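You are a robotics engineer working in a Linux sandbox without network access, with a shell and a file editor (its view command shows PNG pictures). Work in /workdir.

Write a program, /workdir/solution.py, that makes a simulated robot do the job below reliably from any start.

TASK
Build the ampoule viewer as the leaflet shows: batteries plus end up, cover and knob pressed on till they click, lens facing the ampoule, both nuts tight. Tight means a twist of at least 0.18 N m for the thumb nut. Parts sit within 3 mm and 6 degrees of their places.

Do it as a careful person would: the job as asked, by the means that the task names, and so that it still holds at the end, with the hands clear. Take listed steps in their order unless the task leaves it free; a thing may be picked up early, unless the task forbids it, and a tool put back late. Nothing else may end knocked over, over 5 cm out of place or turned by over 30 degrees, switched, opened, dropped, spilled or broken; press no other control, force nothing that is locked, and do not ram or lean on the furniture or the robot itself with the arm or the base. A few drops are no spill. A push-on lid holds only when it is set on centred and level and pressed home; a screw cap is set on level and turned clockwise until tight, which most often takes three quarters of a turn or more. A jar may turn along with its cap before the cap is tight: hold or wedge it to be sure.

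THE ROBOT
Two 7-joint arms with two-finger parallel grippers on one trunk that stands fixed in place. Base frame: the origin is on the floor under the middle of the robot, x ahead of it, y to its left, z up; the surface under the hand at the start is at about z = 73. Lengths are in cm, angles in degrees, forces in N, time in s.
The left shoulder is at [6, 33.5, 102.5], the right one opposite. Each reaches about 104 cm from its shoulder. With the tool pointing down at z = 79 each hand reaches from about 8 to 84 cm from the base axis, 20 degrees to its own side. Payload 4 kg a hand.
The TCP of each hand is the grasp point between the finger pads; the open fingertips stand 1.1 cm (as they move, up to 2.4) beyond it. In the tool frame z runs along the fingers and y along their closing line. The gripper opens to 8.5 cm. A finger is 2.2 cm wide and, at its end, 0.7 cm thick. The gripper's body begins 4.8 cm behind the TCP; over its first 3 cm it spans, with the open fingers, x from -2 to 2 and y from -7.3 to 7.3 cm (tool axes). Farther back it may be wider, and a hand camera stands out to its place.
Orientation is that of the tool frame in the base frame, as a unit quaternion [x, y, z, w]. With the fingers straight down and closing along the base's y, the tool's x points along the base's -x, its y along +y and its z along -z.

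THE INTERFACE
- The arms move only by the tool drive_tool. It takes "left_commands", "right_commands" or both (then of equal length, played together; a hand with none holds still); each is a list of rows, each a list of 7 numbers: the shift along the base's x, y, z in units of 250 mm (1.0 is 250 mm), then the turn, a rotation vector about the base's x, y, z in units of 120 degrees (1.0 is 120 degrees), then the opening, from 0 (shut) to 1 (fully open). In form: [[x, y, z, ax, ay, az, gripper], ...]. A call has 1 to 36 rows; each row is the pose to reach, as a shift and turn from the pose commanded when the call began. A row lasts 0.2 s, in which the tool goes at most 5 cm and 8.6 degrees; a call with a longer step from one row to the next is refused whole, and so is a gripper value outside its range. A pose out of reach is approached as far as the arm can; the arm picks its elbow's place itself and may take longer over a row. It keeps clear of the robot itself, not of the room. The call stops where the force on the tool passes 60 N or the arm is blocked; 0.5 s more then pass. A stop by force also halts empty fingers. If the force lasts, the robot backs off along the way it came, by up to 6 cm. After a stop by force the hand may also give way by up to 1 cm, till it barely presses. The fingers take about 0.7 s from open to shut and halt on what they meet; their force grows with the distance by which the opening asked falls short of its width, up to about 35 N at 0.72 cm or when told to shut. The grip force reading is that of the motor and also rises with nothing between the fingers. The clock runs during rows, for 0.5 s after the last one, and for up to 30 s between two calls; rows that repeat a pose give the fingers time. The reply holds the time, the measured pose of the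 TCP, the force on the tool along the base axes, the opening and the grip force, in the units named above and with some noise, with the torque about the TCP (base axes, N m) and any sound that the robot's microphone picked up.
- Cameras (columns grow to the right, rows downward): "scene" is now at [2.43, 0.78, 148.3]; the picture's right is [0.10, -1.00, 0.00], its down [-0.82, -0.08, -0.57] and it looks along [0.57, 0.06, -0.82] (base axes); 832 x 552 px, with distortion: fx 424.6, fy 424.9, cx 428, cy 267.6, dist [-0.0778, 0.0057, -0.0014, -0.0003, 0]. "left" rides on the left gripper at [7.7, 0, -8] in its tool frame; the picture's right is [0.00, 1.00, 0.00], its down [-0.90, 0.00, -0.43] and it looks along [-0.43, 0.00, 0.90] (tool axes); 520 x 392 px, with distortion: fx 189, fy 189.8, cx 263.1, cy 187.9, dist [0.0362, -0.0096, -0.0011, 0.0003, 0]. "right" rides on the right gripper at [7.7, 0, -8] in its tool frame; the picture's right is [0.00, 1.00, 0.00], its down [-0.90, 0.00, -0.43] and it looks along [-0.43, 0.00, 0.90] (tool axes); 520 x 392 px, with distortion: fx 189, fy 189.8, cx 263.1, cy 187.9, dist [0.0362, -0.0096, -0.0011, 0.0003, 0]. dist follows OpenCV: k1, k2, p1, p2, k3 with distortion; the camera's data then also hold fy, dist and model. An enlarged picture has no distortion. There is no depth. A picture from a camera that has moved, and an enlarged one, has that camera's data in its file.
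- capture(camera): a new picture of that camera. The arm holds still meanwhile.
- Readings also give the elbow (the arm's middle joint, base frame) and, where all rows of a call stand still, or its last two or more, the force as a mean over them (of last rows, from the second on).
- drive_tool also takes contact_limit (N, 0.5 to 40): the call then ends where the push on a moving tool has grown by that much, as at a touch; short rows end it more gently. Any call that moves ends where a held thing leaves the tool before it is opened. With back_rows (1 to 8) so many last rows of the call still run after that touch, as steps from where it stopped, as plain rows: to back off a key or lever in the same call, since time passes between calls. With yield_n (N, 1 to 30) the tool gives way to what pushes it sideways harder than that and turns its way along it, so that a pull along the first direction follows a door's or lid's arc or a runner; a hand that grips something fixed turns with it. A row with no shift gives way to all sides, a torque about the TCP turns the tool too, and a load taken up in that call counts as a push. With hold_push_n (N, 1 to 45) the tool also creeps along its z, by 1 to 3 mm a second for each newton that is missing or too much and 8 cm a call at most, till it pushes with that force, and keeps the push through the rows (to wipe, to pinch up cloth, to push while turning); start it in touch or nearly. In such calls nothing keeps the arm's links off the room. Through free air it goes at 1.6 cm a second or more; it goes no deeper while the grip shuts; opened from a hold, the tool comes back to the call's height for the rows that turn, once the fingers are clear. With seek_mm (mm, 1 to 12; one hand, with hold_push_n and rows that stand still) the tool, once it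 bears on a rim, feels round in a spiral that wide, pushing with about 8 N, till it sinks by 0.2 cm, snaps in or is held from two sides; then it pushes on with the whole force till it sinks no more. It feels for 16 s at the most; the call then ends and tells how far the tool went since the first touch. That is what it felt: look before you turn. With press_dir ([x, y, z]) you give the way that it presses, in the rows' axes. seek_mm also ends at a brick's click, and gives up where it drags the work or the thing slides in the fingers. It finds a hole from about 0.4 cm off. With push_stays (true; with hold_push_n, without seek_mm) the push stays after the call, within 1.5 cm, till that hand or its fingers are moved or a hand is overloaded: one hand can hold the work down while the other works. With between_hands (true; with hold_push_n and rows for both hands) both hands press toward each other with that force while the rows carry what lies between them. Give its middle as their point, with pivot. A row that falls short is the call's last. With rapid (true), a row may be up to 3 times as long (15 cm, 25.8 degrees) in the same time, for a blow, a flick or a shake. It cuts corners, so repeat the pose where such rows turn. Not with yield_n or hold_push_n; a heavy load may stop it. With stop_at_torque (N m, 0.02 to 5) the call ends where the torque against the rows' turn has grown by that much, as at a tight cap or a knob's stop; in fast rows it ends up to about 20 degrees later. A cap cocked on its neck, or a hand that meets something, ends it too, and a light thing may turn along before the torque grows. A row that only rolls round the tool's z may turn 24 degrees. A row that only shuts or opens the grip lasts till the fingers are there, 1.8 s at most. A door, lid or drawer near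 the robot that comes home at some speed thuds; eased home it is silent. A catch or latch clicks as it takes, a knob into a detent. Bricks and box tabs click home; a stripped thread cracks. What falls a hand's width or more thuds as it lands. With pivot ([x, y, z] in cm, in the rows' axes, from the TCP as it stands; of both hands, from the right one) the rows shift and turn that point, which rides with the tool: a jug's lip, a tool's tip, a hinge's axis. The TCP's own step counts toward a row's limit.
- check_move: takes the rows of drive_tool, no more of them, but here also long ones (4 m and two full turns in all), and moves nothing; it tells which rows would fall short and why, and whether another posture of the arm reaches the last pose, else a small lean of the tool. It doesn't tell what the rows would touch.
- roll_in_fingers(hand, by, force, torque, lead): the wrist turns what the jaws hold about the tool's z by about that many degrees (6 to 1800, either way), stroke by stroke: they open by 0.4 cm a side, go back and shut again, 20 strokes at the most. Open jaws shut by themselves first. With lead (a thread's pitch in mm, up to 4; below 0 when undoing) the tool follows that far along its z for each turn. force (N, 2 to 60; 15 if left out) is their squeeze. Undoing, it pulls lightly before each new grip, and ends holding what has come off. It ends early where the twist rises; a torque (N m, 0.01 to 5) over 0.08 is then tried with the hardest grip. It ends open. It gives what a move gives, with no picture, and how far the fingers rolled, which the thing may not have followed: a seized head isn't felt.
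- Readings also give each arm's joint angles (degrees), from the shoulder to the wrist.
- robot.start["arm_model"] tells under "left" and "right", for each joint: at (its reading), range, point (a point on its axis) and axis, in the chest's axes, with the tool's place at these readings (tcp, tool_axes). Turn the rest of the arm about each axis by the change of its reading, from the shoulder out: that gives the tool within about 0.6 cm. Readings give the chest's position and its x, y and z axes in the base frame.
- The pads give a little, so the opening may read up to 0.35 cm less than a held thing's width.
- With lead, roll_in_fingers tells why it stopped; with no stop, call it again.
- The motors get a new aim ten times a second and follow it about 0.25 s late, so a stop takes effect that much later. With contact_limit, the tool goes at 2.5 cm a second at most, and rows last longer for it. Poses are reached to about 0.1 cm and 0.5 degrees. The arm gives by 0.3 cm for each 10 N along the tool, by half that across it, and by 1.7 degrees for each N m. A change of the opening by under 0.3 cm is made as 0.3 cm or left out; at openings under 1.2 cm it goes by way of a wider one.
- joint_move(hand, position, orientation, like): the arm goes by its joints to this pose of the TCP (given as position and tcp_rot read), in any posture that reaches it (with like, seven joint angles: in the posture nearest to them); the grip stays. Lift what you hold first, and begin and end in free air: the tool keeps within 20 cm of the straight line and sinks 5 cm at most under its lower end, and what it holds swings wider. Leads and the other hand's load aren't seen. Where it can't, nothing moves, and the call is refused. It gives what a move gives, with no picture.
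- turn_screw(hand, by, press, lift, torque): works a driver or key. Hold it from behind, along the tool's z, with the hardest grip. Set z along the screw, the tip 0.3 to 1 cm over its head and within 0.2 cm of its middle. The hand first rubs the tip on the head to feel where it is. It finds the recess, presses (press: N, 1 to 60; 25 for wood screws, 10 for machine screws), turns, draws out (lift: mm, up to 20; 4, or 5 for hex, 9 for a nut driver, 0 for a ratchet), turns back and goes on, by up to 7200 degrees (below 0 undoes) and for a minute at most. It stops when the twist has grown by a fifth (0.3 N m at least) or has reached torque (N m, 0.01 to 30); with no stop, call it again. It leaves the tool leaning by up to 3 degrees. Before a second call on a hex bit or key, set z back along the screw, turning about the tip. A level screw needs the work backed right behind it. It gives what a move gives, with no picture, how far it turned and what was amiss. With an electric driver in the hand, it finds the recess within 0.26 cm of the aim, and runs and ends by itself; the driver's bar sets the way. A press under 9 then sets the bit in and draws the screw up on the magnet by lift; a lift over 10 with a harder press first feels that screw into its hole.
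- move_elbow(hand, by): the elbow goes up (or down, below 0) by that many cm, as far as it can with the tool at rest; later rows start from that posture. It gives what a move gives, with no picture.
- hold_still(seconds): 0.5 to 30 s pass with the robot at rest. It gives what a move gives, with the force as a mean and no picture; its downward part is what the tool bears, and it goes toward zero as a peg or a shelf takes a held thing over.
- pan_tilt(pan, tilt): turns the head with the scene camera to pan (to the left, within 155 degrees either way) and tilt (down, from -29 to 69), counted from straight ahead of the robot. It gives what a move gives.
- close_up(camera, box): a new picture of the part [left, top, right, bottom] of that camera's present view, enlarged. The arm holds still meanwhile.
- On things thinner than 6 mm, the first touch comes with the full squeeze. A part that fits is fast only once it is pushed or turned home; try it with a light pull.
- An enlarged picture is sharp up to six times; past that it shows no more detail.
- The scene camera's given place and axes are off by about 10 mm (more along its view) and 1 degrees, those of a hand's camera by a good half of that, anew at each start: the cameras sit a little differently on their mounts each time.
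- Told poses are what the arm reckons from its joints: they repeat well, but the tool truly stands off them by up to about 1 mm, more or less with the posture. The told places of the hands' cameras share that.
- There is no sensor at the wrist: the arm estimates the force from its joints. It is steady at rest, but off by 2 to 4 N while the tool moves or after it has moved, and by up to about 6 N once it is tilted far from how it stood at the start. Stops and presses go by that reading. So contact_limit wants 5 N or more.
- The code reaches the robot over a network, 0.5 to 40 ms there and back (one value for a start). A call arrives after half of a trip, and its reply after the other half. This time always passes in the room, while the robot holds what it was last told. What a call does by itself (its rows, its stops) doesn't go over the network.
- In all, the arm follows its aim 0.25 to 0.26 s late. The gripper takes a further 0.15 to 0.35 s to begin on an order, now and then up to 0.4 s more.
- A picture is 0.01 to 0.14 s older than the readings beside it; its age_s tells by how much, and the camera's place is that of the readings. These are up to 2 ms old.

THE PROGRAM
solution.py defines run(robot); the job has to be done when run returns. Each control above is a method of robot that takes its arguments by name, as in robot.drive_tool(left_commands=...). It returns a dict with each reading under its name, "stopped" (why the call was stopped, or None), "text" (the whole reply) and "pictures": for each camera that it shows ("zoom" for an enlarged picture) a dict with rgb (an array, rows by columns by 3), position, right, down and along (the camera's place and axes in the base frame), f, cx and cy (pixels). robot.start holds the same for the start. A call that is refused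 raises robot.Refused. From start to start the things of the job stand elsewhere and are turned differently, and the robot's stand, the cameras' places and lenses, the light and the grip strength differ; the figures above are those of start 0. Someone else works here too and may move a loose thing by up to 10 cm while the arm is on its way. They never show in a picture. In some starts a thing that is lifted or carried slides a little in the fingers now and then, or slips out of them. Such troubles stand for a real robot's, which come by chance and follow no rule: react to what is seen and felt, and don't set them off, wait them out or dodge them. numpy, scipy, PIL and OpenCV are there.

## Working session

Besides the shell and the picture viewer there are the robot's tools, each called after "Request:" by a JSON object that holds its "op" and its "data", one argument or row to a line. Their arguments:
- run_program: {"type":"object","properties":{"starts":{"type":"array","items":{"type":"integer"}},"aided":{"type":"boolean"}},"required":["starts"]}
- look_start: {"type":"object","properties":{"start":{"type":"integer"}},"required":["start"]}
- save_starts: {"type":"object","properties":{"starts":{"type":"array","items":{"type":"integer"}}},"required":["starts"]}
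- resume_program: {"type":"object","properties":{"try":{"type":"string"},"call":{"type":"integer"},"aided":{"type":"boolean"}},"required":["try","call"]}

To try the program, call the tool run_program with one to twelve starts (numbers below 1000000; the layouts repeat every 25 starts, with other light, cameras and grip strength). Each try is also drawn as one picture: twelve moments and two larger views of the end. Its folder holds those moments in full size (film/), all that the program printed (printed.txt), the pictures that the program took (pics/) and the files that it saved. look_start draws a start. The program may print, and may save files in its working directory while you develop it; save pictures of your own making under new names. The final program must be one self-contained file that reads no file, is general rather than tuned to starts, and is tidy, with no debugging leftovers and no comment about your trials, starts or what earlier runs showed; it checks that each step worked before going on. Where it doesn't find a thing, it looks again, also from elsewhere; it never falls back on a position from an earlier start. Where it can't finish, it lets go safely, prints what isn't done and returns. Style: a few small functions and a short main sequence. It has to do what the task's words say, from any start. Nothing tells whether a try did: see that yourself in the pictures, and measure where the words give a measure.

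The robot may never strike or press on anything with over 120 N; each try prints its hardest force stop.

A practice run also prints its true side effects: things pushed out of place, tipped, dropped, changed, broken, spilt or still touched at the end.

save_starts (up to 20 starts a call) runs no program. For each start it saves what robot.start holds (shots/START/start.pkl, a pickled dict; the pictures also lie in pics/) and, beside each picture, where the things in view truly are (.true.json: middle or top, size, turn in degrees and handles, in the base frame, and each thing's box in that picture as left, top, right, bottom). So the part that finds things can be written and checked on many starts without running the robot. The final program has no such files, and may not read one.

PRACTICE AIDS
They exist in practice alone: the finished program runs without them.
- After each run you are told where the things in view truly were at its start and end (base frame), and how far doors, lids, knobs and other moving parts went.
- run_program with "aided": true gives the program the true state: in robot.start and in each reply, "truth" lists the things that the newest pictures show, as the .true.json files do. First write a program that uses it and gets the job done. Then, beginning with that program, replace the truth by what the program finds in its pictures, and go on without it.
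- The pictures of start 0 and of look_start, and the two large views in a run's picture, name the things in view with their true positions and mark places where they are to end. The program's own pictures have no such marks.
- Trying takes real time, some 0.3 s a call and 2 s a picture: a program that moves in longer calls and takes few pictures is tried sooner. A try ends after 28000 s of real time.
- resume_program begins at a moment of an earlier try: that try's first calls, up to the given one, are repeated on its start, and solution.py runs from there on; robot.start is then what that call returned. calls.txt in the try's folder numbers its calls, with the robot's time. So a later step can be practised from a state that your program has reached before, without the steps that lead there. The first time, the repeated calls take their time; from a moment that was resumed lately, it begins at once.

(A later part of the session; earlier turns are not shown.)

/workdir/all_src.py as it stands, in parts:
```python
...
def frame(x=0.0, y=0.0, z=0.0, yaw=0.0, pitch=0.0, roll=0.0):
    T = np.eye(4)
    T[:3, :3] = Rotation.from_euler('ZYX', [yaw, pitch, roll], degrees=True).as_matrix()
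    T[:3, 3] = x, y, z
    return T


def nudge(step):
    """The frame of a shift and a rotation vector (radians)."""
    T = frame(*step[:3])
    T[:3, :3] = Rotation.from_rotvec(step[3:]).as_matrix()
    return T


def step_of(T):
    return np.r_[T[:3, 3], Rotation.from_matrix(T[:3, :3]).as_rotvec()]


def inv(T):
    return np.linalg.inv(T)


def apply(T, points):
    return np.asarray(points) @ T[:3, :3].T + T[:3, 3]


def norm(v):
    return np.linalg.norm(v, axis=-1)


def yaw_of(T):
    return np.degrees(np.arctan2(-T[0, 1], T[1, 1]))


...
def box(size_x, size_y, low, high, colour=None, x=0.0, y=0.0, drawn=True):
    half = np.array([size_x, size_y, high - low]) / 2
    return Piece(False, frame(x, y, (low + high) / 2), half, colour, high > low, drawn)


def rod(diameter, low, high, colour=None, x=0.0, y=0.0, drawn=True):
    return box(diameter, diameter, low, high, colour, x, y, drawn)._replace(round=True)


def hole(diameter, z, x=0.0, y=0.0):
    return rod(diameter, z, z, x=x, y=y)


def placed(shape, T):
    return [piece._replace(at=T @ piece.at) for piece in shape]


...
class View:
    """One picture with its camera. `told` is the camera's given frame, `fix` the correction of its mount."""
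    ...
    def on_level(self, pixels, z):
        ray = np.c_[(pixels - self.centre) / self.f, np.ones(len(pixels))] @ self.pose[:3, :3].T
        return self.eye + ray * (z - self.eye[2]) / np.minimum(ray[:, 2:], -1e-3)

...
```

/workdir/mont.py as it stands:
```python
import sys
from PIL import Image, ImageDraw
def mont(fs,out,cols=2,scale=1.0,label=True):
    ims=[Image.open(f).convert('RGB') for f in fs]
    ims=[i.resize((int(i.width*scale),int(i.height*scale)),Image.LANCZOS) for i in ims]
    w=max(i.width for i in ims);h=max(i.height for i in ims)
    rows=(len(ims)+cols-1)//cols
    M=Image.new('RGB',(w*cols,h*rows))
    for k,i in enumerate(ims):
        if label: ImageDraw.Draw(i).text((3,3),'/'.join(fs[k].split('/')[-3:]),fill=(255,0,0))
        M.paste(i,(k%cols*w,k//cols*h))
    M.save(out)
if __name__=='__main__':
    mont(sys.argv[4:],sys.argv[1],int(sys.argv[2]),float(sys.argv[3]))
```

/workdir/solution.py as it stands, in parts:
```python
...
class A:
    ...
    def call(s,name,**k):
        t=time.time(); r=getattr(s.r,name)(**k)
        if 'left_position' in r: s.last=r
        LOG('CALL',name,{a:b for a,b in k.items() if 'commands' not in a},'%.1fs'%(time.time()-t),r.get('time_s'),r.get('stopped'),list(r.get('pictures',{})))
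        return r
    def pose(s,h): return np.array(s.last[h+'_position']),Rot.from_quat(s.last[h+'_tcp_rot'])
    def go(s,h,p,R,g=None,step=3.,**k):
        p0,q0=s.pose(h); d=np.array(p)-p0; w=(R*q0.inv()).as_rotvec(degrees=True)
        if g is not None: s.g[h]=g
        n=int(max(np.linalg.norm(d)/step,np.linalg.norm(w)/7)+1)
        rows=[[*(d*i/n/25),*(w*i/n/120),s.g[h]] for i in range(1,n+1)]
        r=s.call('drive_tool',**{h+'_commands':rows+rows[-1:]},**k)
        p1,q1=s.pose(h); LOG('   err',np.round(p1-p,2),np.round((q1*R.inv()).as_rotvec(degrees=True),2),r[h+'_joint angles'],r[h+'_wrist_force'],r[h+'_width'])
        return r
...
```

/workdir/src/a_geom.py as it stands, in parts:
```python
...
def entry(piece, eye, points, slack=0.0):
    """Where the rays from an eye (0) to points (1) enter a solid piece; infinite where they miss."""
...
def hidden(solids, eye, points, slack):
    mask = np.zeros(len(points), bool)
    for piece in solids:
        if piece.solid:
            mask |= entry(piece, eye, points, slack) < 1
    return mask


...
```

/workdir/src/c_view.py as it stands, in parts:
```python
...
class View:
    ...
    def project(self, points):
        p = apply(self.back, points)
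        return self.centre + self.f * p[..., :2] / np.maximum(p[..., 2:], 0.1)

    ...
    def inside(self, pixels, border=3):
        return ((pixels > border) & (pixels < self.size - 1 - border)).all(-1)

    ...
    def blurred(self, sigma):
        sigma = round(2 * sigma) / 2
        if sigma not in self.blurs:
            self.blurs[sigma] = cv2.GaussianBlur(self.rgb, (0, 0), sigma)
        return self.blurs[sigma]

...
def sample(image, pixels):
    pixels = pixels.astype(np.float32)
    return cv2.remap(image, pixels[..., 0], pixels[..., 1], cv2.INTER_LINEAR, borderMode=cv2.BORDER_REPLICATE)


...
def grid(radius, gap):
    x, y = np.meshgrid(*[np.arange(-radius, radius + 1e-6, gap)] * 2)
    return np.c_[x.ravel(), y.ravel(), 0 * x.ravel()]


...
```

View /workdir/m1.png

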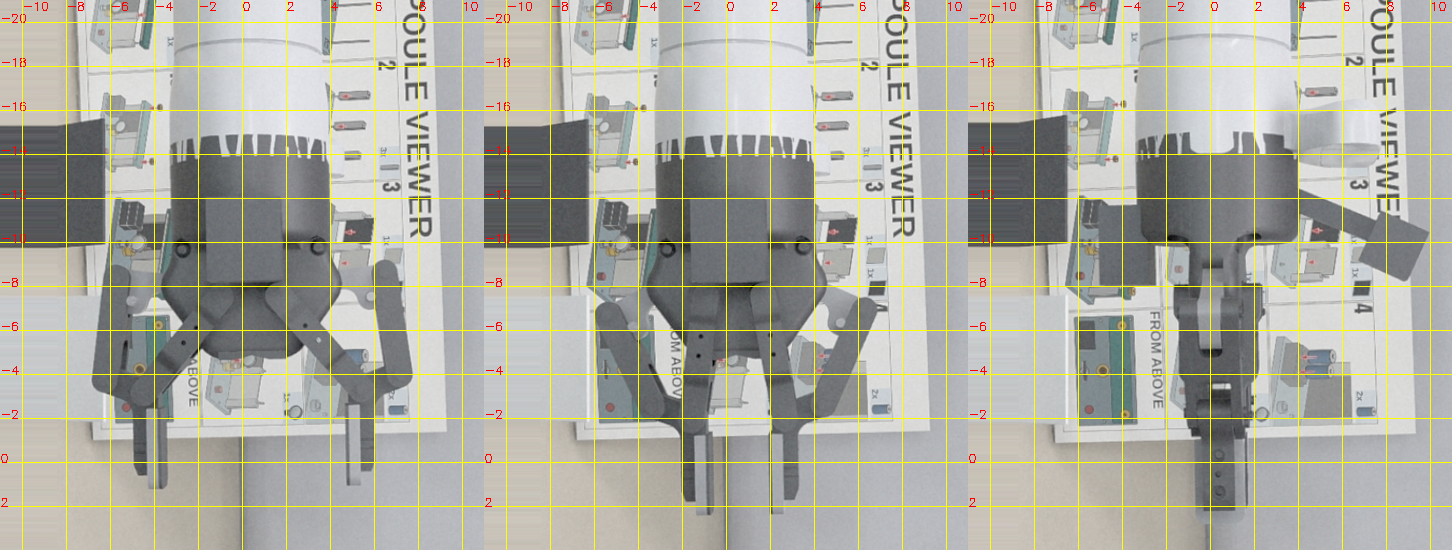

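```bash
cd /workdir; cat > src/b_parts.py <<'E'


# ---------------------------------------------------------------- the things of the job

TABLE = 73.0
PLATE = TABLE + 1.6
PITCH = 11.0        # from rod to rod
ROD_TOP = 13.4      # above the plate

# The base's frame: on the plate at the middle rod, x away from the battery box, y along the rods.
BASE = [box(15, 27, -1.6, 0, 'plate', x=-4.5),
        *[box(2.12, 2.52, 0, 0, y=k * PITCH) for k in (-1, 0, 1)],
        *[rod(0.6, -0.3, ROD_TOP - 0.2 - (k == 0) * 1.1, y=k * PITCH) for k in (-1, 0, 1)],
        rod(0.5, 0, 0.6, x=-5.2),
        rod(2.16, 0, 1.15, x=-9.8), hole(1.27, 1.15, x=-9.8),
        rod(1.2, 0, 0.2, x=-9, y=-9.5), rod(0.6, 0.2, 1.3, x=-9, y=-9.5),
        box(4.2, 7.2, 0, 2.8, 'black', x=-9, y=8.8), box(3.44, 6.42, 2.8, 3.6, 'black', x=-9, y=8.8),
        hole(2.76, 3.6, x=-9, y=7.3), hole(2.76, 3.6, x=-9, y=10.3)]
E
cat > src/d_arm.py <<'E'


# ---------------------------------------------------------------- the arms

FULL_OPENING = 8.5
WRIST = 31.0        # from the wrist's middle to the TCP
REACH = 71.8        # from the shoulder to the wrist's middle, the elbow still a little bent
TRAVEL = PLATE + ROD_TOP + 2.0      # whatever travels stays above this height
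MOUNT = frame(7.7, 0, -8, pitch=-25.5) @ frame(yaw=90)


class Trouble(Exception):
    """A step did not work as it should."""


def tool(x, y, z, yaw=0.0, lean=0.0):
    """The frame of a tool that points down, its tip leaning away from its camera by `lean`."""
    return frame(x, y, z, yaw, 180 - lean)


def tip_length(opening):
    return np.sqrt(5.7 ** 2 - (opening / 2 - 0.5) ** 2) - 3.25


def hand_shape(opening, camera=True):
    tip, inner = tip_length(opening), opening / 2
    shape = [box(3.8, 8.4, -10, -4.8), rod(7.6, -32, -10)]
    for side in (1, -1):
        shape += [box(2.2, 0.7, tip - 3.8, tip, y=side * (inner + 0.35)),
                  box(1.5, 0.7, tip - 3.8, tip - 0.6, y=side * (inner + 1.0)),
                  box(3.9, 3.1, -6, tip - 3.6, y=side * (inner + 1.55)),
                  box(3.0, 3.0, -9, tip - 5.6 + opening / 8, y=side * (4.7 + opening / 7))]
    return shape + camera * [box(3.6, 2.8, -12, -8, x=8.2), box(5, 9, -16.5, -13.3, x=5.4)]


def zoom(robot, camera, pose, lens, points):
    """An enlarged picture of the part of a camera's view that holds the points."""
    p = apply(inv(pose), points)
    p = p[:, :2] / np.maximum(p[:, 2:], 1)
    square = np.minimum((p ** 2).sum(1, keepdims=True), 3)
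    pixels = p * (1 + lens['dist'][0] * square + lens['dist'][1] * square ** 2) * lens['f'] + [lens['cx'], lens['cy']]
    size = np.array(lens['rgb'].shape[1::-1])
    low, high = np.clip(pixels.min(0), 0, size), np.clip(pixels.max(0), 0, size)
    half = size / 2 * np.clip(((high - low) / size).max(), 1 / 6, 0.9)
    middle = np.clip((low + high) / 2, half, size - half)
    return robot.close_up(camera=camera, box=[int(v) for v in (*(middle - half), *(middle + half))])['pictures']['zoom']


def corners(shape, margin=0.0):
    signs = np.array(list(np.ndindex(2, 2, 2))) * 2 - 1
    return np.vstack([apply(piece.at, signs * (piece.half + margin)) for piece in shape])


class Arm:
    def __init__(self, robot, name):
        self.robot, self.name = robot, name
        self.side = 1 if name == 'left' else -1
        self.shoulder = np.array([6, 33.5 * self.side, 102.5])
        self.lens = robot.start['pictures'][name]
        self.fix, self.bias = np.eye(4), np.zeros(3)
        self.asked = FULL_OPENING
        self.load = []
        self.read(robot.start)

    def read(self, reply):
        self.reply = reply
        self.pose = frame(*(reply[self.name + '_position'] + self.bias))
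        self.pose[:3, :3] = Rotation.from_quat(reply[self.name + '_tcp_rot']).as_matrix()
        self.opening = reply[self.name + '_width']
        return reply

    def look(self, points):
        """An enlarged view of the points. The camera's told frame also refines the tool's."""
        picture = zoom(self.robot, self.name, self.pose @ MOUNT @ self.fix, self.lens, points)
        view = View(picture, self.fix)
        self.pose = view.told @ inv(MOUNT)
        self.bias = self.pose[:3, 3] - self.reply[self.name + '_position']
        view.blockers = placed(hand_shape(self.opening, camera=False), self.pose)
        return view

    def to_wrist(self, T):
        return T[:3, 3] - WRIST * T[:3, 2] - self.shoulder

    def twist(self, T):
        """How far the tool is turned from the arm's own bearing, counted away from the last joint's nearer stop."""
        x, y, _ = self.to_wrist(T)
        return (self.side * (yaw_of(T) - np.degrees(np.arctan2(y, x))) + 10) % 360 - 10

    def reaches(self, T):
        return 30 < norm(self.to_wrist(T)) < REACH and 8 < self.twist(T) < 325

    def leaned(self, T):
        """T, with the tip leaned outward as far as is needed to reach it."""
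        x, y, _ = T[:3, 3] - self.shoulder
        T, turn = T.copy(), Rotation.from_rotvec(np.radians(np.array([y, -x, 0]) / np.hypot(x, y))).as_matrix()
        for _ in range(40):
            if norm(self.to_wrist(T)) > REACH:
                T[:3, :3] = turn @ T[:3, :3]
        return T

    def path(self, start, end, pace):
        """Frames on the straight way from start to end, turning the way round that the last joint allows."""
        def untwisted(T):
            x, y, _ = self.to_wrist(T)
            yaw = self.side * self.twist(T) + np.degrees(np.arctan2(y, x))
            return yaw, step_of(T @ inv(tool(*T[:3, 3], yaw)))[3:]
        (yaw0, lean0), (yaw1, lean1) = untwisted(start), untwisted(end)
        turn = np.hypot(yaw1 - yaw0, np.degrees(norm(lean1 - lean0)))
        count = int(max(norm(end[:3, 3] - start[:3, 3]) / pace, turn / min(7.5, 4 * pace))) + 1
        return [frame(*(start + s * (end - start))[:3, 3]) @ nudge(np.r_[0, 0, 0, lean0 + s * (lean1 - lean0)])
                @ tool(0, 0, 0, yaw0 + s * (yaw1 - yaw0)) for s in np.arange(1, count + 1) / count]

    def drive(self, frames, **options):
        turns = [Rotation.from_matrix(T[:3, :3] @ self.pose[:3, :3].T).as_rotvec(degrees=True) for T in frames]
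        rows = [[*((T - self.pose)[:3, 3] / 25), *(turn / 120), self.asked / FULL_OPENING] for T, turn in zip(frames, turns)]
        return self.read(self.robot.drive_tool(**{self.name + '_commands': np.array(rows).tolist()}, **options))

    def go(self, *stops, pace=3.5):
        """Through free air, by way of the given frames."""
        frames = [T for a, b in zip((self.pose, *stops), stops) for T in self.path(a, b, pace) + [b]]
        while frames:
            within = [norm(step_of(inv(self.pose) @ T)[3:]) < 2.9 for T in frames[:36]]
            count = (within + [False]).index(False)
            self.drive(frames[:count])
            if norm((self.pose - frames[count - 1])[:3, 3]) > 0.8 or self.reply['stopped']:
                raise Trouble(f'the {self.name} arm was held up on its way')
            frames = frames[count:]

    def above(self, T):
        """T, raised till the hand and its load are at the height for travel."""
        lowest = corners(placed(hand_shape(self.asked) + self.load, T))[:, 2].min()
        return self.leaned(frame(z=max(TRAVEL - lowest, 0)) @ T)

    def travel(self, T):
        self.go(self.above(self.pose), self.above(T), T)

    def park(self):
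        spot = tool(24, 56 * self.side, 104, 100 * self.side)
        if norm((self.pose - spot)[:3, 3]) > 2:
            self.travel(spot)

    def grip(self, opening):
        self.asked = float(np.clip(opening, 0, FULL_OPENING))
        self.drive([self.pose] * 4)
E
cat > hook.py <<'E'


import time as _time, pickle as _pickle, traceback as _tb
np.set_printoptions(precision=3, suppress=True, linewidth=200)
_N = [0]
def LOG(*a):
    with open('log.txt', 'a') as f:
        print(f'[{_N[0]}]', *[round(float(x), 3) if isinstance(x, (float, np.floating)) else x for x in a], file=f)
def SHOW(T):
    e = Rotation.from_matrix(T[:3, :3]).as_euler('ZYX', degrees=True)
    return '(%.2f %.2f %.2f | %.1f %.1f %.1f)' % (*T[:3, 3], *e)
class _Spy:
    def __init__(s, r): s._r = r; s.start = r.start; s.Refused = r.Refused; s.truth = r.start.get('truth')
    def __getattr__(s, n):
        def f(**k):
            t = _time.time(); r = getattr(s._r, n)(**k); _N[0] += 1
            if 'truth' in r: s.truth = r['truth']
            if n not in ('close_up', 'capture'):
                h = k.get('hand') or ('left' if 'left_commands' in k else 'right')
                rows = k.get(h + '_commands')
                std = ('time_s', 'left', 'right', 'chest', 'head')
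                extra = ' / '.join(l for l in r.get('text', '').split('\n') if not l.startswith(std))
                LOG('  .', n[:5], h[0], {a: b for a, b in k.items() if 'commands' not in a and a != 'hand'} or '', f'{len(rows)}r' if rows else '', 't', r.get('time_s'), r.get(h + '_position'), 'F', r.get(h + '_wrist_force'), 'w', r.get(h + '_width'), r.get(h + '_finger_force'), 'j7', r.get(h + '_joint angles', [0])[-1], r.get('stopped') or '', extra)
            return r
        return f
_run = run
def run(robot):
    t = _time.time()
    try:
        _run(_Spy(robot))
    except Exception:
        LOG(_tb.format_exc()); raise
    finally:
        LOG('real time', _time.time() - t, 'cpu', _time.process_time())
E
cat > build.py <<'E'
import glob,sys
src=''.join(open(f).read() for f in sorted(glob.glob('/workdir/src/*.py')))
if sys.argv[1:]==['final']:
    src=''.join(l for l in src.splitlines(True) if '#DBG' not in l)
else:
    src+=''.join(open(f).read() for f in sys.argv[1:])+open('/workdir/hook.py').read()
open('/workdir/solution.py','w').write(src)
compile(src,'solution.py','exec')
E
cat > x_collect.py <<'E'

def run(robot):
    L,R=Arm(robot,'left'),Arm(robot,'right')
    L.park();R.park()
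    lens=robot.start['pictures']['scene']; pose=View(lens).pose
    wide=View(robot.capture(camera='scene')['pictures']['scene'])
    for x in (41,70):
        for y in (-29,5,39):
            zoom(robot,'scene',pose,lens,corners([box(32,38,73,80,x=x,y=y)]))
    c=wide.rgb/np.median(wide.rgb[330:400,350:550].reshape(-1,3),0)
    m=(c[...,2]>1.35*c[...,0])&(c[...,1]>.4)
    px=np.argwhere(m)[:,::-1];P=wide.on_level(px,74.6);P=P[(abs(P[:,0]-55)<15)&(abs(P[:,1]-5)<25)]
    B=np.median(P,0);print(B)
    zoom(robot,'scene',pose,lens,corners([box(22,34,73,88,x=B[0],y=B[1])]))
    for a in (R,L):
        for yaw in (15,100,185):
            T=frame(B[0],B[1],95,yaw*a.side)@tool(2,0,0)
            a.travel(a.leaned(T))
            a.look(corners([box(17,29,73,80,x=B[0],y=B[1])]))
        a.travel(a.leaned(tool(66,5+12*a.side,97,30*a.side)))
        robot.capture(camera=a.name)
        a.park()
E
python3 build.py x_collect.py; python3 -c "
exec(open('dev.py').read());print(MOUNT)"
```

```text
[[ 0.    -0.903 -0.431  7.7  ]
 [ 1.     0.     0.     0.   ]
 [ 0.    -0.431  0.903 -8.   ]
 [ 0.     0.     0.     1.   ]]
```

Request:
{"op": "run_program", "data": {
  "starts": [0,2,8]
}}

```text
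start 0: the program ran to its end; ended at 57 s after 28 calls; force stops 0; side effects: none; picture: runs/007_start0/film.png
truly, at the start (base frame, cm): grooved post middle [50.3, 37.9, 79.4], turned -92.0 degrees; grooved post middle [50.1, 32.3, 79.4], turned -92.0 degrees; grooved post middle [49.9, 26.7, 79.4], turned -92.0 degrees; black panel middle [69.9, 16.2, 79.1], turned -87.0 degrees; white panel middle [70.6, 3.0, 79.1], turned -87.0 degrees; lamp bar middle [70.5, 44.1, 73.8], turned 19.0 degrees; battery middle [65.9, 29.1, 75.5], turned 66.0 degrees; battery middle [35.6, 32.2, 75.5], turned -1.0 degrees; spinner cup middle [38.1, 3.2, 74.4], turned 62.0 degrees; lens stalk middle [61.6, -25.2, 75.0], turned 159.0 degrees; magnifying lens middle [53.9, 9.3, 77.9], turned -17.0 degrees; test ampoule middle [46.3, -21.1, 77.1], turned -69.0 degrees; thumb nut middle [56.6, -9.3, 73.7], turned -14.0 degrees; thumb nut middle [75.7, -7.7, 73.7], turned 14.0 degrees; battery cover middle [61.5, -19.0, 74.4], turned -102.0 degrees; dimmer knob middle [67.5, -24.7, 73.9], turned -51.0 degrees
truly, at the end (base frame, cm): grooved post middle [50.3, 37.9, 79.4], turned -92.0 degrees; grooved post middle [50.1, 32.3, 79.4], turned -92.0 degrees; grooved post middle [49.9, 26.7, 79.4], turned -92.0 degrees; black panel middle [69.9, 16.2, 79.1], turned -87.0 degrees; white panel middle [70.6, 3.0, 79.1], turned -87.0 degrees; lamp bar middle [70.5, 44.1, 73.8], turned 19.0 degrees; battery middle [65.9, 29.1, 75.5], turned 66.0 degrees; battery middle [35.6, 32.2, 75.5], turned -1.0 degrees; spinner cup middle [38.1, 3.2, 74.4], turned 62.0 degrees; lens stalk middle [61.6, -25.2, 75.0], turned 159.0 degrees; magnifying lens middle [53.9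, 9.3, 77.9], turned -17.0 degrees; test ampoule middle [46.3, -21.1, 77.1], turned -69.0 degrees; thumb nut middle [56.6, -9.3, 73.7], turned -14.0 degrees; thumb nut middle [75.7, -7.7, 73.7], turned 14.0 degrees; battery cover middle [61.5, -19.0, 74.4], turned -102.0 degrees; dimmer knob middle [67.5, -24.7, 73.9], turned -51.0 degrees
[53.473  5.261 74.6  ]

start 2: the program ran to its end; ended at 58 s after 28 calls; force stops 0; side effects: none; picture: runs/007_start2/film.png
truly, at the start (base frame, cm): grooved post middle [36.1, 38.1, 79.4], turned -62.0 degrees; grooved post middle [38.7, 33.1, 79.4], turned -62.0 degrees; grooved post middle [41.4, 28.2, 79.4], turned -62.0 degrees; black panel middle [67.2, 16.0, 79.1], turned -94.0 degrees; white panel middle [66.2, 2.8, 79.1], turned -94.0 degrees; lamp bar middle [73.7, 40.8, 73.8], turned -87.0 degrees; battery middle [74.3, 18.8, 75.5], turned 130.0 degrees; battery middle [52.3, 29.6, 75.5], turned 106.0 degrees; spinner cup middle [74.5, 13.0, 74.4], turned 112.0 degrees; lens stalk middle [56.0, -8.6, 75.0], turned 78.0 degrees; magnifying lens middle [75.0, 1.2, 76.3], turned -91.0 degrees; test ampoule middle [53.8, -26.6, 77.1], turned -81.0 degrees; thumb nut middle [35.4, 9.8, 73.7], turned -71.0 degrees; thumb nut middle [32.0, -6.8, 73.7], turned -22.0 degrees; battery cover middle [70.6, -15.5, 74.4], turned -38.0 degrees; dimmer knob middle [45.1, -23.3, 73.9], turned -150.0 degrees
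truly, at the end (base frame, cm): grooved post middle [36.1, 38.1, 79.4], turned -62.0 degrees; grooved post middle [38.7, 33.1, 79.4], turned -62.0 degrees; grooved post middle [41.4, 28.2, 79.4], turned -62.0 degrees; black panel middle [67.2, 16.0, 79.1], turned -94.0 degrees; white panel middle [66.2, 2.8, 79.1], turned -94.0 degrees; lamp bar middle [73.7, 40.8, 73.8], turned -87.0 degrees; battery middle [74.3, 18.8, 75.5], turned 130.0 degrees; battery middle [52.3, 29.6, 75.5], turned 106.0 degrees; spinner cup middle [74.5, 13.0, 74.4], turned 112.0 degrees; lens stalk middle [56.0, -8.6, 75.0], turned 78.0 degrees; magnifying lens middle [75.0, 1.2, 76.3], turned -91.0 degrees; test ampoule middle [53.8, -26.6, 77.1], turned -81.0 degrees; thumb nut middle [35.4, 9.8, 73.7], turned -71.0 degrees; thumb nut middle [32.0, -6.8, 73.7], turned -22.0 degrees; battery cover middle [70.6, -15.5, 74.4], turned -38.0 degrees; dimmer knob middle [45.1, -23.3, 73.9], turned -150.0 degrees
[54.36   6.103 74.6  ]

start 8: the program ran to its end; ended at 57 s after 28 calls; force stops 0; side effects: none; picture: runs/007_start8/film.png
truly, at the start (base frame, cm): grooved post middle [42.2, 40.4, 79.4], turned -72.0 degrees; grooved post middle [43.9, 35.1, 79.4], turned -72.0 degrees; grooved post middle [45.6, 29.7, 79.4], turned -72.0 degrees; black panel middle [65.9, 13.2, 79.1], turned -90.0 degrees; white panel middle [65.8, 0.0, 79.1], turned -90.0 degrees; lamp bar middle [55.5, 36.2, 73.8], turned -78.0 degrees; battery middle [72.3, 7.0, 75.5], turned 166.0 degrees; battery middle [75.8, 27.9, 75.5], turned 66.0 degrees; spinner cup middle [74.2, -3.0, 74.4], turned -101.0 degrees; lens stalk middle [71.3, -10.4, 75.0], turned 107.0 degrees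; magnifying lens middle [44.6, 8.0, 76.3], turned 151.0 degrees; test ampoule middle [53.0, -25.0, 77.1], turned -88.0 degrees; thumb nut middle [62.8, -14.3, 73.7], turned 147.0 degrees; thumb nut middle [61.3, -30.9, 73.7], turned -9.0 degrees; battery cover middle [38.2, -14.4, 74.4], turned 26.0 degrees; dimmer knob middle [76.2, -16.0, 73.9], turned 60.0 degrees
truly, at the end (base frame, cm): grooved post middle [42.2, 40.4, 79.4], turned -72.0 degrees; grooved post middle [43.9, 35.1, 79.4], turned -72.0 degrees; grooved post middle [45.6, 29.7, 79.4], turned -72.0 degrees; black panel middle [65.9, 13.2, 79.1], turned -90.0 degrees; white panel middle [65.8, 0.0, 79.1], turned -90.0 degrees; lamp bar middle [55.5, 36.2, 73.8], turned -78.0 degrees; battery middle [72.3, 7.0, 75.5], turned 166.0 degrees; battery middle [75.8, 27.9, 75.5], turned 66.0 degrees; spinner cup middle [74.2, -3.0, 74.4], turned -101.0 degrees; lens stalk middle [71.3, -10.4, 75.0], turned 107.0 degrees; magnifying lens middle [44.6, 8.0, 76.3], turned 151.0 degrees; test ampoule middle [53.0, -25.0, 77.1], turned -88.0 degrees; thumb nut middle [62.8, -14.3, 73.7], turned 147.0 degrees; thumb nut middle [61.3, -30.9, 73.7], turned -9.0 degrees; battery cover middle [38.2, -14.4, 74.4], turned 26.0 degrees; dimmer knob middle [76.2, -16.0, 73.9], turned 60.0 degrees
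[58.26  26.122 74.6  ]
```

```bash
cd /workdir; tail -qn1 runs/00[789]*/log.txt; cut -c1-170 runs/007*/log.txt
```

```text
[28] real time 65.699 cpu 1.166
[28] real time 67.893 cpu 1.173
[28] real time 66.996 cpu 1.148
[1]   . drive l  19r t 4.4 [24.0, 55.98, 103.99] F [1.7, -1.3, -0.6] w 8.52 0.1 j7 131.9  
[2]   . drive r  19r t 8.7 [23.98, -56.04, 104.02] F [-0.5, 0.1, 1.3] w 8.52 0.1 j7 132.2  
[11]   . drive r  25r t 14.6 [55.41, 4.79, 94.98] F [-0.7, -1.2, 1.9] w 8.52 0.2 j7 114.4  
[13]   . drive r  17r t 18.6 [52.99, 3.25, 95.13] F [1.6, -0.7, 0.5] w 8.52 0.0 j7 35.6  
[15]   . drive r  17r t 22.5 [51.29, 5.42, 95.13] F [0.8, -0.9, 0.0] w 8.52 0.0 j7 -43.9  
[17]   . drive r  26r t 28.3 [65.94, -6.98, 96.95] F [-0.6, -1.4, 1.0] w 8.52 0.1 j7 118.6  
[19]   . drive r  24r t 33.7 [23.79, -56.03, 104.24] F [0.4, 0.6, 0.6] w 8.52 0.0 j7 132.0  
[20]   . drive l  23r t 38.8 [55.46, 5.77, 95.01] F [1.7, -1.6, -0.9] w 8.52 0.1 j7 123.8  
[22]   . drive l  17r t 42.8 [53.0, 7.26, 94.98] F [3.9, -1.7, -0.9] w 8.52 0.0 j7 48.2  
[24]   . drive l  17r t 46.7 [51.37, 5.11, 94.92] F [2.0, -0.2, -0.8] w 8.52 0.0 j7 -31.4  
[26]   . drive l  26r t 52.5 [65.88, 16.98, 96.93] F [1.7, -1.6, -1.1] w 8.52 0.1 j7 126.3  
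[28]   . drive l  22r t 57.5 [23.87, 55.97, 103.94] F [1.9, -2.5, 0.1] w 8.52 0.0 j7 132.2  
[28] real time 65.699 cpu 1.166
[1]   . drive l  19r t 4.4 [23.95, 55.97, 103.94] F [-1.0, 1.3, -1.0] w 8.53 0.1 j7 92.0  
[2]   . drive r  21r t 9.1 [24.01, -55.99, 103.97] F [0.1, 1.8, -0.5] w 8.53 0.1 j7 130.9  
[11]   . drive r  26r t 15.1 [56.21, 5.53, 95.03] F [-1.0, 0.2, -1.4] w 8.53 0.1 j7 122.4  
[13]   . drive r  17r t 19.0 [53.99, 4.04, 95.09] F [0.7, 0.7, 0.3] w 8.53 0.0 j7 44.6  
[15]   . drive r  17r t 23.0 [52.4, 6.15, 95.03] F [0.6, -0.6, -1.3] w 8.53 0.0 j7 -36.0  
[17]   . drive r  26r t 28.7 [66.01, -6.99, 97.03] F [0.2, -0.9, 0.1] w 8.53 0.1 j7 123.6  
[19]   . drive r  24r t 34.0 [23.94, -56.15, 104.04] F [-1.1, 1.0, -2.3] w 8.53 0.1 j7 131.8  
[20]   . drive l  23r t 39.6 [56.37, 6.58, 95.05] F [-1.1, 1.8, -2.7] w 8.53 0.1 j7 101.3  
[22]   . drive l  17r t 43.6 [53.97, 8.01, 94.96] F [0.6, -1.6, 0.1] w 8.53 0.0 j7 19.7  
[24]   . drive l  17r t 47.5 [52.37, 5.94, 95.0] F [-0.4, 0.9, -0.9] w 8.53 0.0 j7 -69.3  
[26]   . drive l  26r t 53.2 [65.96, 16.93, 96.87] F [-0.7, -1.1, -0.3] w 8.53 0.0 j7 105.6  
[28]   . drive l  22r t 58.1 [23.88, 55.92, 104.01] F [-0.6, -0.9, -0.9] w 8.53 0.2 j7 66.0  
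[28] real time 67.893 cpu 1.173
[1]   . drive l  19r t 4.4 [23.97, 56.0, 103.93] F [0.4, -1.0, 0.6] w 8.52 0.0 j7 133.0  
[2]   . drive r  19r t 8.7 [23.94, -56.01, 104.04] F [-0.3, -2.7, -1.9] w 8.52 0.2 j7 132.6  
[11]   . drive r  31r t 15.7 [60.2, 25.62, 94.96] F [1.4, -2.6, 0.5] w 8.52 0.1 j7 107.2  
[13]   . drive r  17r t 19.7 [57.92, 24.17, 95.07] F [-0.4, -3.3, 1.5] w 8.52 0.0 j7 22.5  
[15]   . drive r  16r t 23.4 [56.2, 26.39, 95.08] F [0.0, -5.0, -1.1] w 8.52 0.1 j7 -61.4  
[17]   . drive r  26r t 29.1 [66.02, -6.85, 96.98] F [-1.0, -1.7, 0.0] w 8.52 0.1 j7 113.1  
[19]   . drive r  24r t 34.5 [23.93, -55.93, 104.1] F [-1.0, -2.4, 1.9] w 8.52 0.0 j7 132.7  
[20]   . drive l  19r t 38.8 [60.23, 26.65, 95.01] F [0.4, -0.7, 0.4] w 8.52 0.2 j7 129.7  
[22]   . drive l  17r t 42.7 [57.91, 28.19, 95.01] F [-0.1, -0.3, 0.4] w 8.52 0.1 j7 55.4  
[24]   . drive l  17r t 46.7 [56.29, 26.02, 94.96] F [0.8, 0.5, 1.0] w 8.52 0.1 j7 -21.8  
[26]   . drive l  26r t 52.4 [65.96, 17.08, 96.91] F [-0.6, -0.7, 1.5] w 8.52 0.1 j7 117.0  
[28]   . drive l  22r t 57.3 [24.01, 56.04, 103.98] F [0.3, -1.1, 2.3] w 8.52 0.1 j7 132.8  
[28] real time 66.996 cpu 1.148
```

```bash
cd /workdir; python3 mont.py m1.png 3 0.66 runs/007_start2/pics/003_scene.png runs/007_start8/pics/00{3,7,8,9,5}_*.png runs/007_start2/pics/{018,027,023}_*.png
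```

```text
Traceback (most recent call last):
  File "/workdir/mont.py", line 14, in <module>
    mont(sys.argv[4:],sys.argv[1],int(sys.argv[2]),float(sys.argv[3]))
    ~~~~^^^^^^^^^^^^^^^^^^^^^^^^^^^^^^^^^^^^^^^^^^^^^^^^^^^^^^^^^^^^^^
  File "/workdir/mont.py", line 4, in mont
    ims=[Image.open(f).convert('RGB') for f in fs]
         ~~~~~~~~~~^^^
FileNotFoundError: [Errno 2] No such file or directory: 'runs/007_start2/pics/003_scene.png'
```

View /workdir/m1.png

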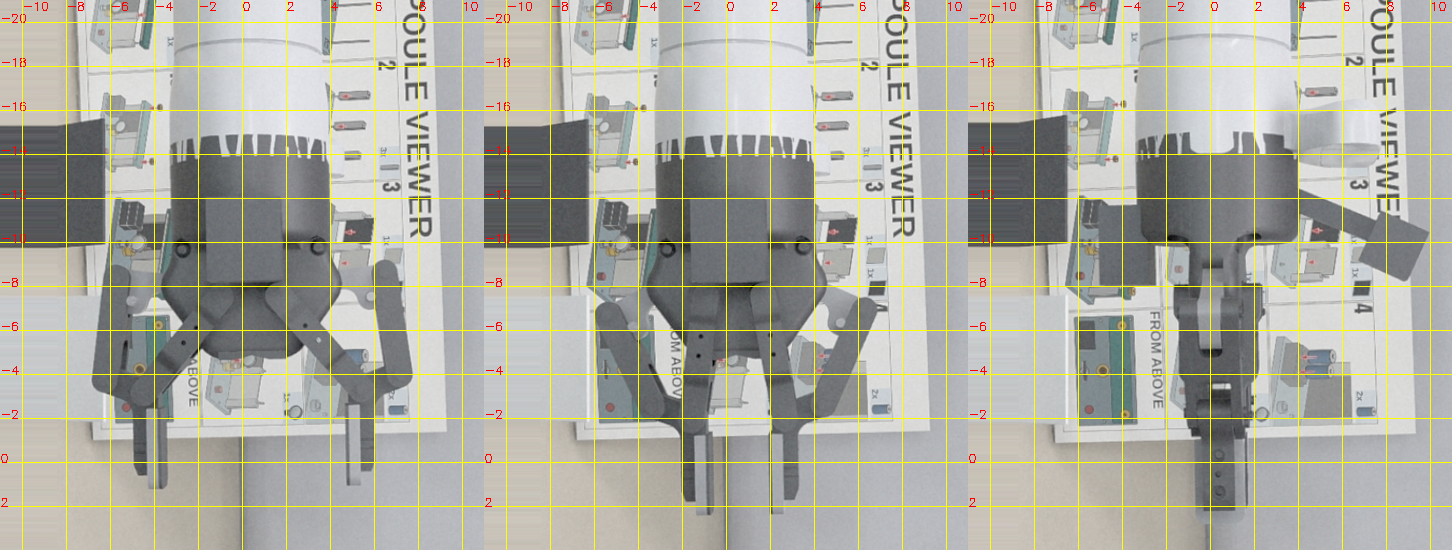

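```bash
cd /workdir; rm m1.png; ls runs/007_start2/pics | grep png | tr '\n' ' '; head -14 runs/007_start2/calls.txt | tr '\n' ';'; cat > g.py <<'E'
import sys,glob
from mont import mont
# usage: g.py out cols scale rundir:idx,idx ...   (idx = n-th picture after the start ones, from 0)
fs=[]
for a in sys.argv[4:]:
    d,i=a.split(':');d=glob.glob('/workdir/runs/'+d)[0];L=[f for f in sorted(glob.glob(d+'/pics/*.png'),key=lambda f:int(f.split('/')[-1].split('_')[0])) if '/000_' not in f]
    for k in i.split(','):
        fs.append(glob.glob(d+'/pics/%03d_*.png'%int(k[1:]))[0] if k[0]=='n' else L[int(k)])
mont(fs,sys.argv[1],int(sys.argv[2]),float(sys.argv[3]))
E
python3 g.py m1.png 3 .66 007_start2:0 007_start8:0,4,5,6,2 007_start2:11,15,13
```

```text
000_left.png 000_right.png 000_scene.png 004_scene.png 005_zoom.png 006_zoom.png 007_zoom.png 008_zoom.png 009_zoom.png 010_zoom.png 011_zoom.png 014_zoom.png 016_zoom.png 019_zoom.png 022_right.png 027_zoom.png 029_zoom.png 032_zoom.png 035_left.png 1 4.4 s drive_tool;2 9.1 s drive_tool;3 9.1 s capture;4 9.2 s close_up;5 9.2 s close_up;6 9.2 s close_up;7 9.3 s close_up;8 9.3 s close_up;9 9.3 s close_up;10 9.4 s close_up;11 15.1 s drive_tool;12 15.1 s close_up;13 19.0 s drive_tool;14 19.0 s close_up;
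```

View /workdir/m1.png

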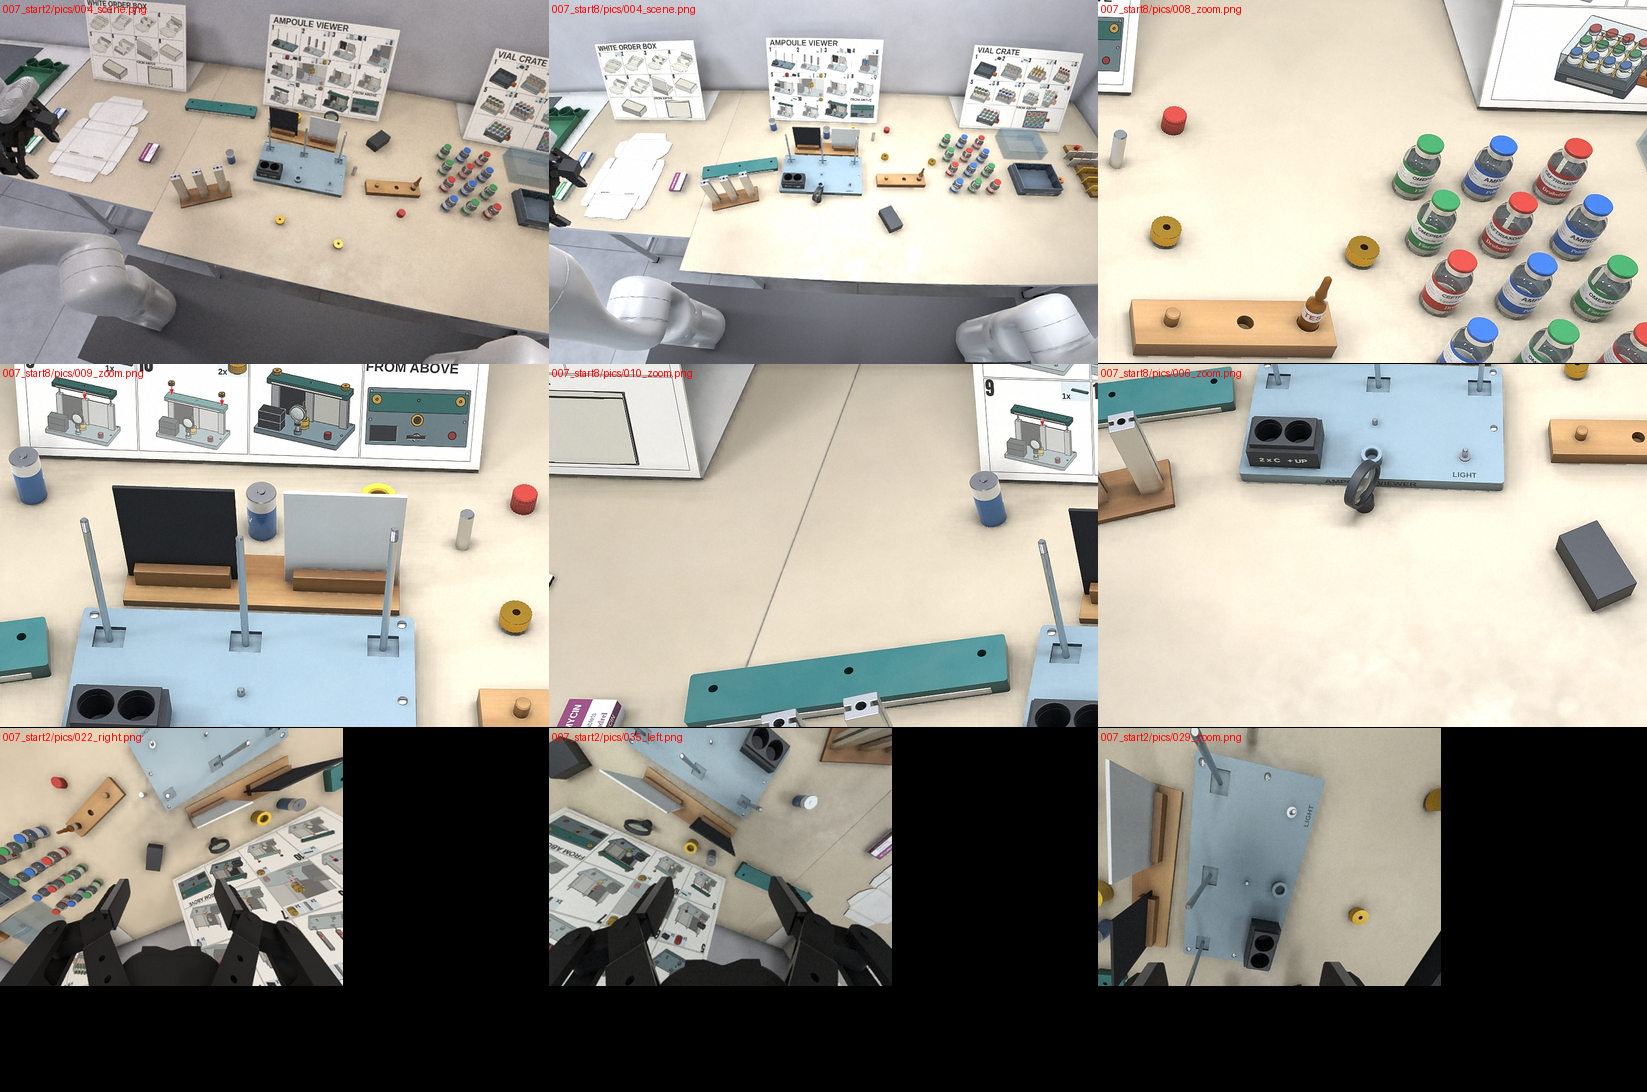

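```bash
cd /workdir; cat >> src/b_parts.py <<'E'


def turned(piece, **angles):
    return piece._replace(at=piece.at @ frame(**angles))


POST = [box(2.38, 1.98, 0, 11.2), box(2.36, 1.96, 11.19, 11.2, 'steel', drawn=False), rod(0.72, 11.2, 11.21, 'black'),
        *[box(0.5, 0.46, 11.2, 11.2, x=0.95 * side) for side in (1, -1)],
        *[turned(box(11.2, 0.46, 5.6, 5.6, x=1.19 * side), pitch=90 * side) for side in (1, -1)]]
BAR = [box(26, 5, 0, 1.6, 'teal'), *[hole(0.7, 1.6, x=k * PITCH, y=0.7) for k in (-1, 0, 1)]]
BATTERY = [rod(2.58, 0, 3.45, 'blue'), rod(2.58, 3.45, 4.8), rod(2.4, 4.8, 4.85, 'steel', drawn=False), hole(0.66, 5.0)]
LENS = [turned(rod(4.95, 3.52, 4.52, 'black'), roll=90), rod(2.0, 0, 1.4, 'black'),
        turned(rod(4.6, 3.51, 4.53, drawn=False), roll=90),
        *[turned(hole(4.2, 4.02, y=0.51 * side), roll=-90 * side) for side in (1, -1)]]
AMPOULE = [rod(1.6, 0, 2.4, 'amber'), rod(1.6, 2.4, 3.5), rod(1.6, 3.5, 3.9, 'amber'),
           rod(0.9, 3.9, 5.7, 'amber', drawn=False), rod(0.6, 6.2, 7.3, 'amber')]
VIAL = [rod(3.0, 0.3, 3.6), rod(2.2, 5.3, 5.7, 'cap')]

# shape; how many there are; the angle after which it looks the same again (0: round); heights at which it may stand
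Kind = namedtuple('Kind', 'shape count period levels')
LOOSE = (TABLE, PLATE)
KINDS = {
    'base': Kind(BASE, 1, 360, (PLATE,)),
    'post': Kind(POST, 3, 180, (TABLE + 0.8,)),
    'black panel': Kind([box(9.45, 0.3, 0, 10.7, 'black')], 1, 180, (TABLE + 0.8,)),
    'white panel': Kind([box(9.45, 0.3, 0, 10.7, 'white')], 1, 180, (TABLE + 0.8,)),
    'battery': Kind(BATTERY, 2, 0, LOOSE),
    'cover': Kind([box(7.18, 4.18, 0, 2.75, 'black')], 1, 180, LOOSE),
    'knob': Kind([rod(2.16, 0, 1.75, 'red')], 1, 0, LOOSE),
    'cup': Kind([rod(3.18, 0, 2.8, 'yellow'), hole(1.95, 2.8)], 1, 0, LOOSE),
    'stalk': Kind([rod(1.2, 0, 3.9), rod(1.0, 3.99, 4.0, 'steel')], 1, 0, LOOSE),
    'ampoule': Kind(AMPOULE, 1, 0, (TABLE + 0.4,)),
    'lens': Kind(LENS, 1, 180, LOOSE),
    'bar': Kind(BAR, 1, 360, (TABLE,)),
    'nut': Kind([rod(2.52, 0.3, 1.5, 'yellow'), hole(0.64, 1.5)], 2, 0, LOOSE),
    'block': Kind([box(16, 4.44, 0, 2, 'wood'), hole(1.3, 2), rod(1.1, 2, 2.9, x=-6)], 1, 360, (TABLE,)),
    'vial': Kind(VIAL, 20, 0, (TABLE,)),
}
E
cat >> src/c_view.py <<'E'


def surface(view, shape, others=(), count=9):
    """Points on the coloured faces of a placed shape that the view shows, and the name of each one's colour."""
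    points, names = [], []
    for piece in shape:
        if piece.colour:
            slack = -min(0.15, 0.3 * piece.half.max())
            outer = view.project(corners([piece]))
            u, v = np.meshgrid(*np.linspace(outer.min(0), outer.max(0), count + 2)[1:-1].T)
            far = apply(view.pose, 200 * np.c_[(np.c_[u.ravel(), v.ravel()] - view.centre) / view.f, np.ones(u.size)])
            reach = entry(piece, view.eye, far)
            hit = np.isfinite(entry(piece, view.eye, far, slack))
            hit &= ~(np.min([entry(p, view.eye, far) for p in shape if p.solid], 0) < reach - 1e-6)
            points += list(view.eye + (far[hit] - view.eye) * reach[hit, None])
            names += [piece.colour] * hit.sum()
    points = np.reshape(points, (-1, 3))
    seen = ~hidden([*view.blockers, *others], view.eye, points, 0.04)
    return points[seen], np.array(names, str)[seen]


def table_colour(picture):
    view = View(picture)
    pixels = view.project(grid(24, 0.5) + [50, 0, TABLE])
    colours = sample(view.rgb, pixels[view.inside(pixels)][None])[0]
    return np.median(colours[norm(colours) > np.quantile(norm(colours), 0.4)], 0)


def tints(rgb, table):
    """Red against green, blue against green and brightness, each as a logarithm and against the table's."""
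    red, green, blue = np.moveaxis(np.log((rgb + 12) / (table + 12)), -1, 0)
    return np.stack([red - green, blue - green, (red + green + blue) / 3], -1)
E
python3 - <<'E'
s=open('/workdir/src/d_arm.py').read()
i=s.index('def corners');j=s.index('class Arm')
open('/workdir/src/a_geom.py','a').write('\n\n'+s[i:j].rstrip()+'\n')
open('/workdir/src/d_arm.py','w').write(s[:i]+s[j:])
s=open('/workdir/x_collect.py').read()
i=s.index('    c=wide');j=s.index('    zoom(robot,\'scene\',pose,lens,corners([box(22')
s=s[:i]+"""    t=tints(wide.blurred(1),table_colour(lens)); m=((t[...,1]-t[...,0]>.22)&(t[...,2]>-.6)).astype(np.float32)
    G=grid(25,1)+[50,5,74.6];sc=sample(m,wide.project(G[:,None]+grid(6,1)*[1,2,0])).mean(1)
    B=G[sc>sc.max()-.02].mean(0);LOG(B)
"""+s[j:]
open('/workdir/x_collect.py','w').write(s)
E
python3 build.py x_collect.py
```

```text
(no output)
```

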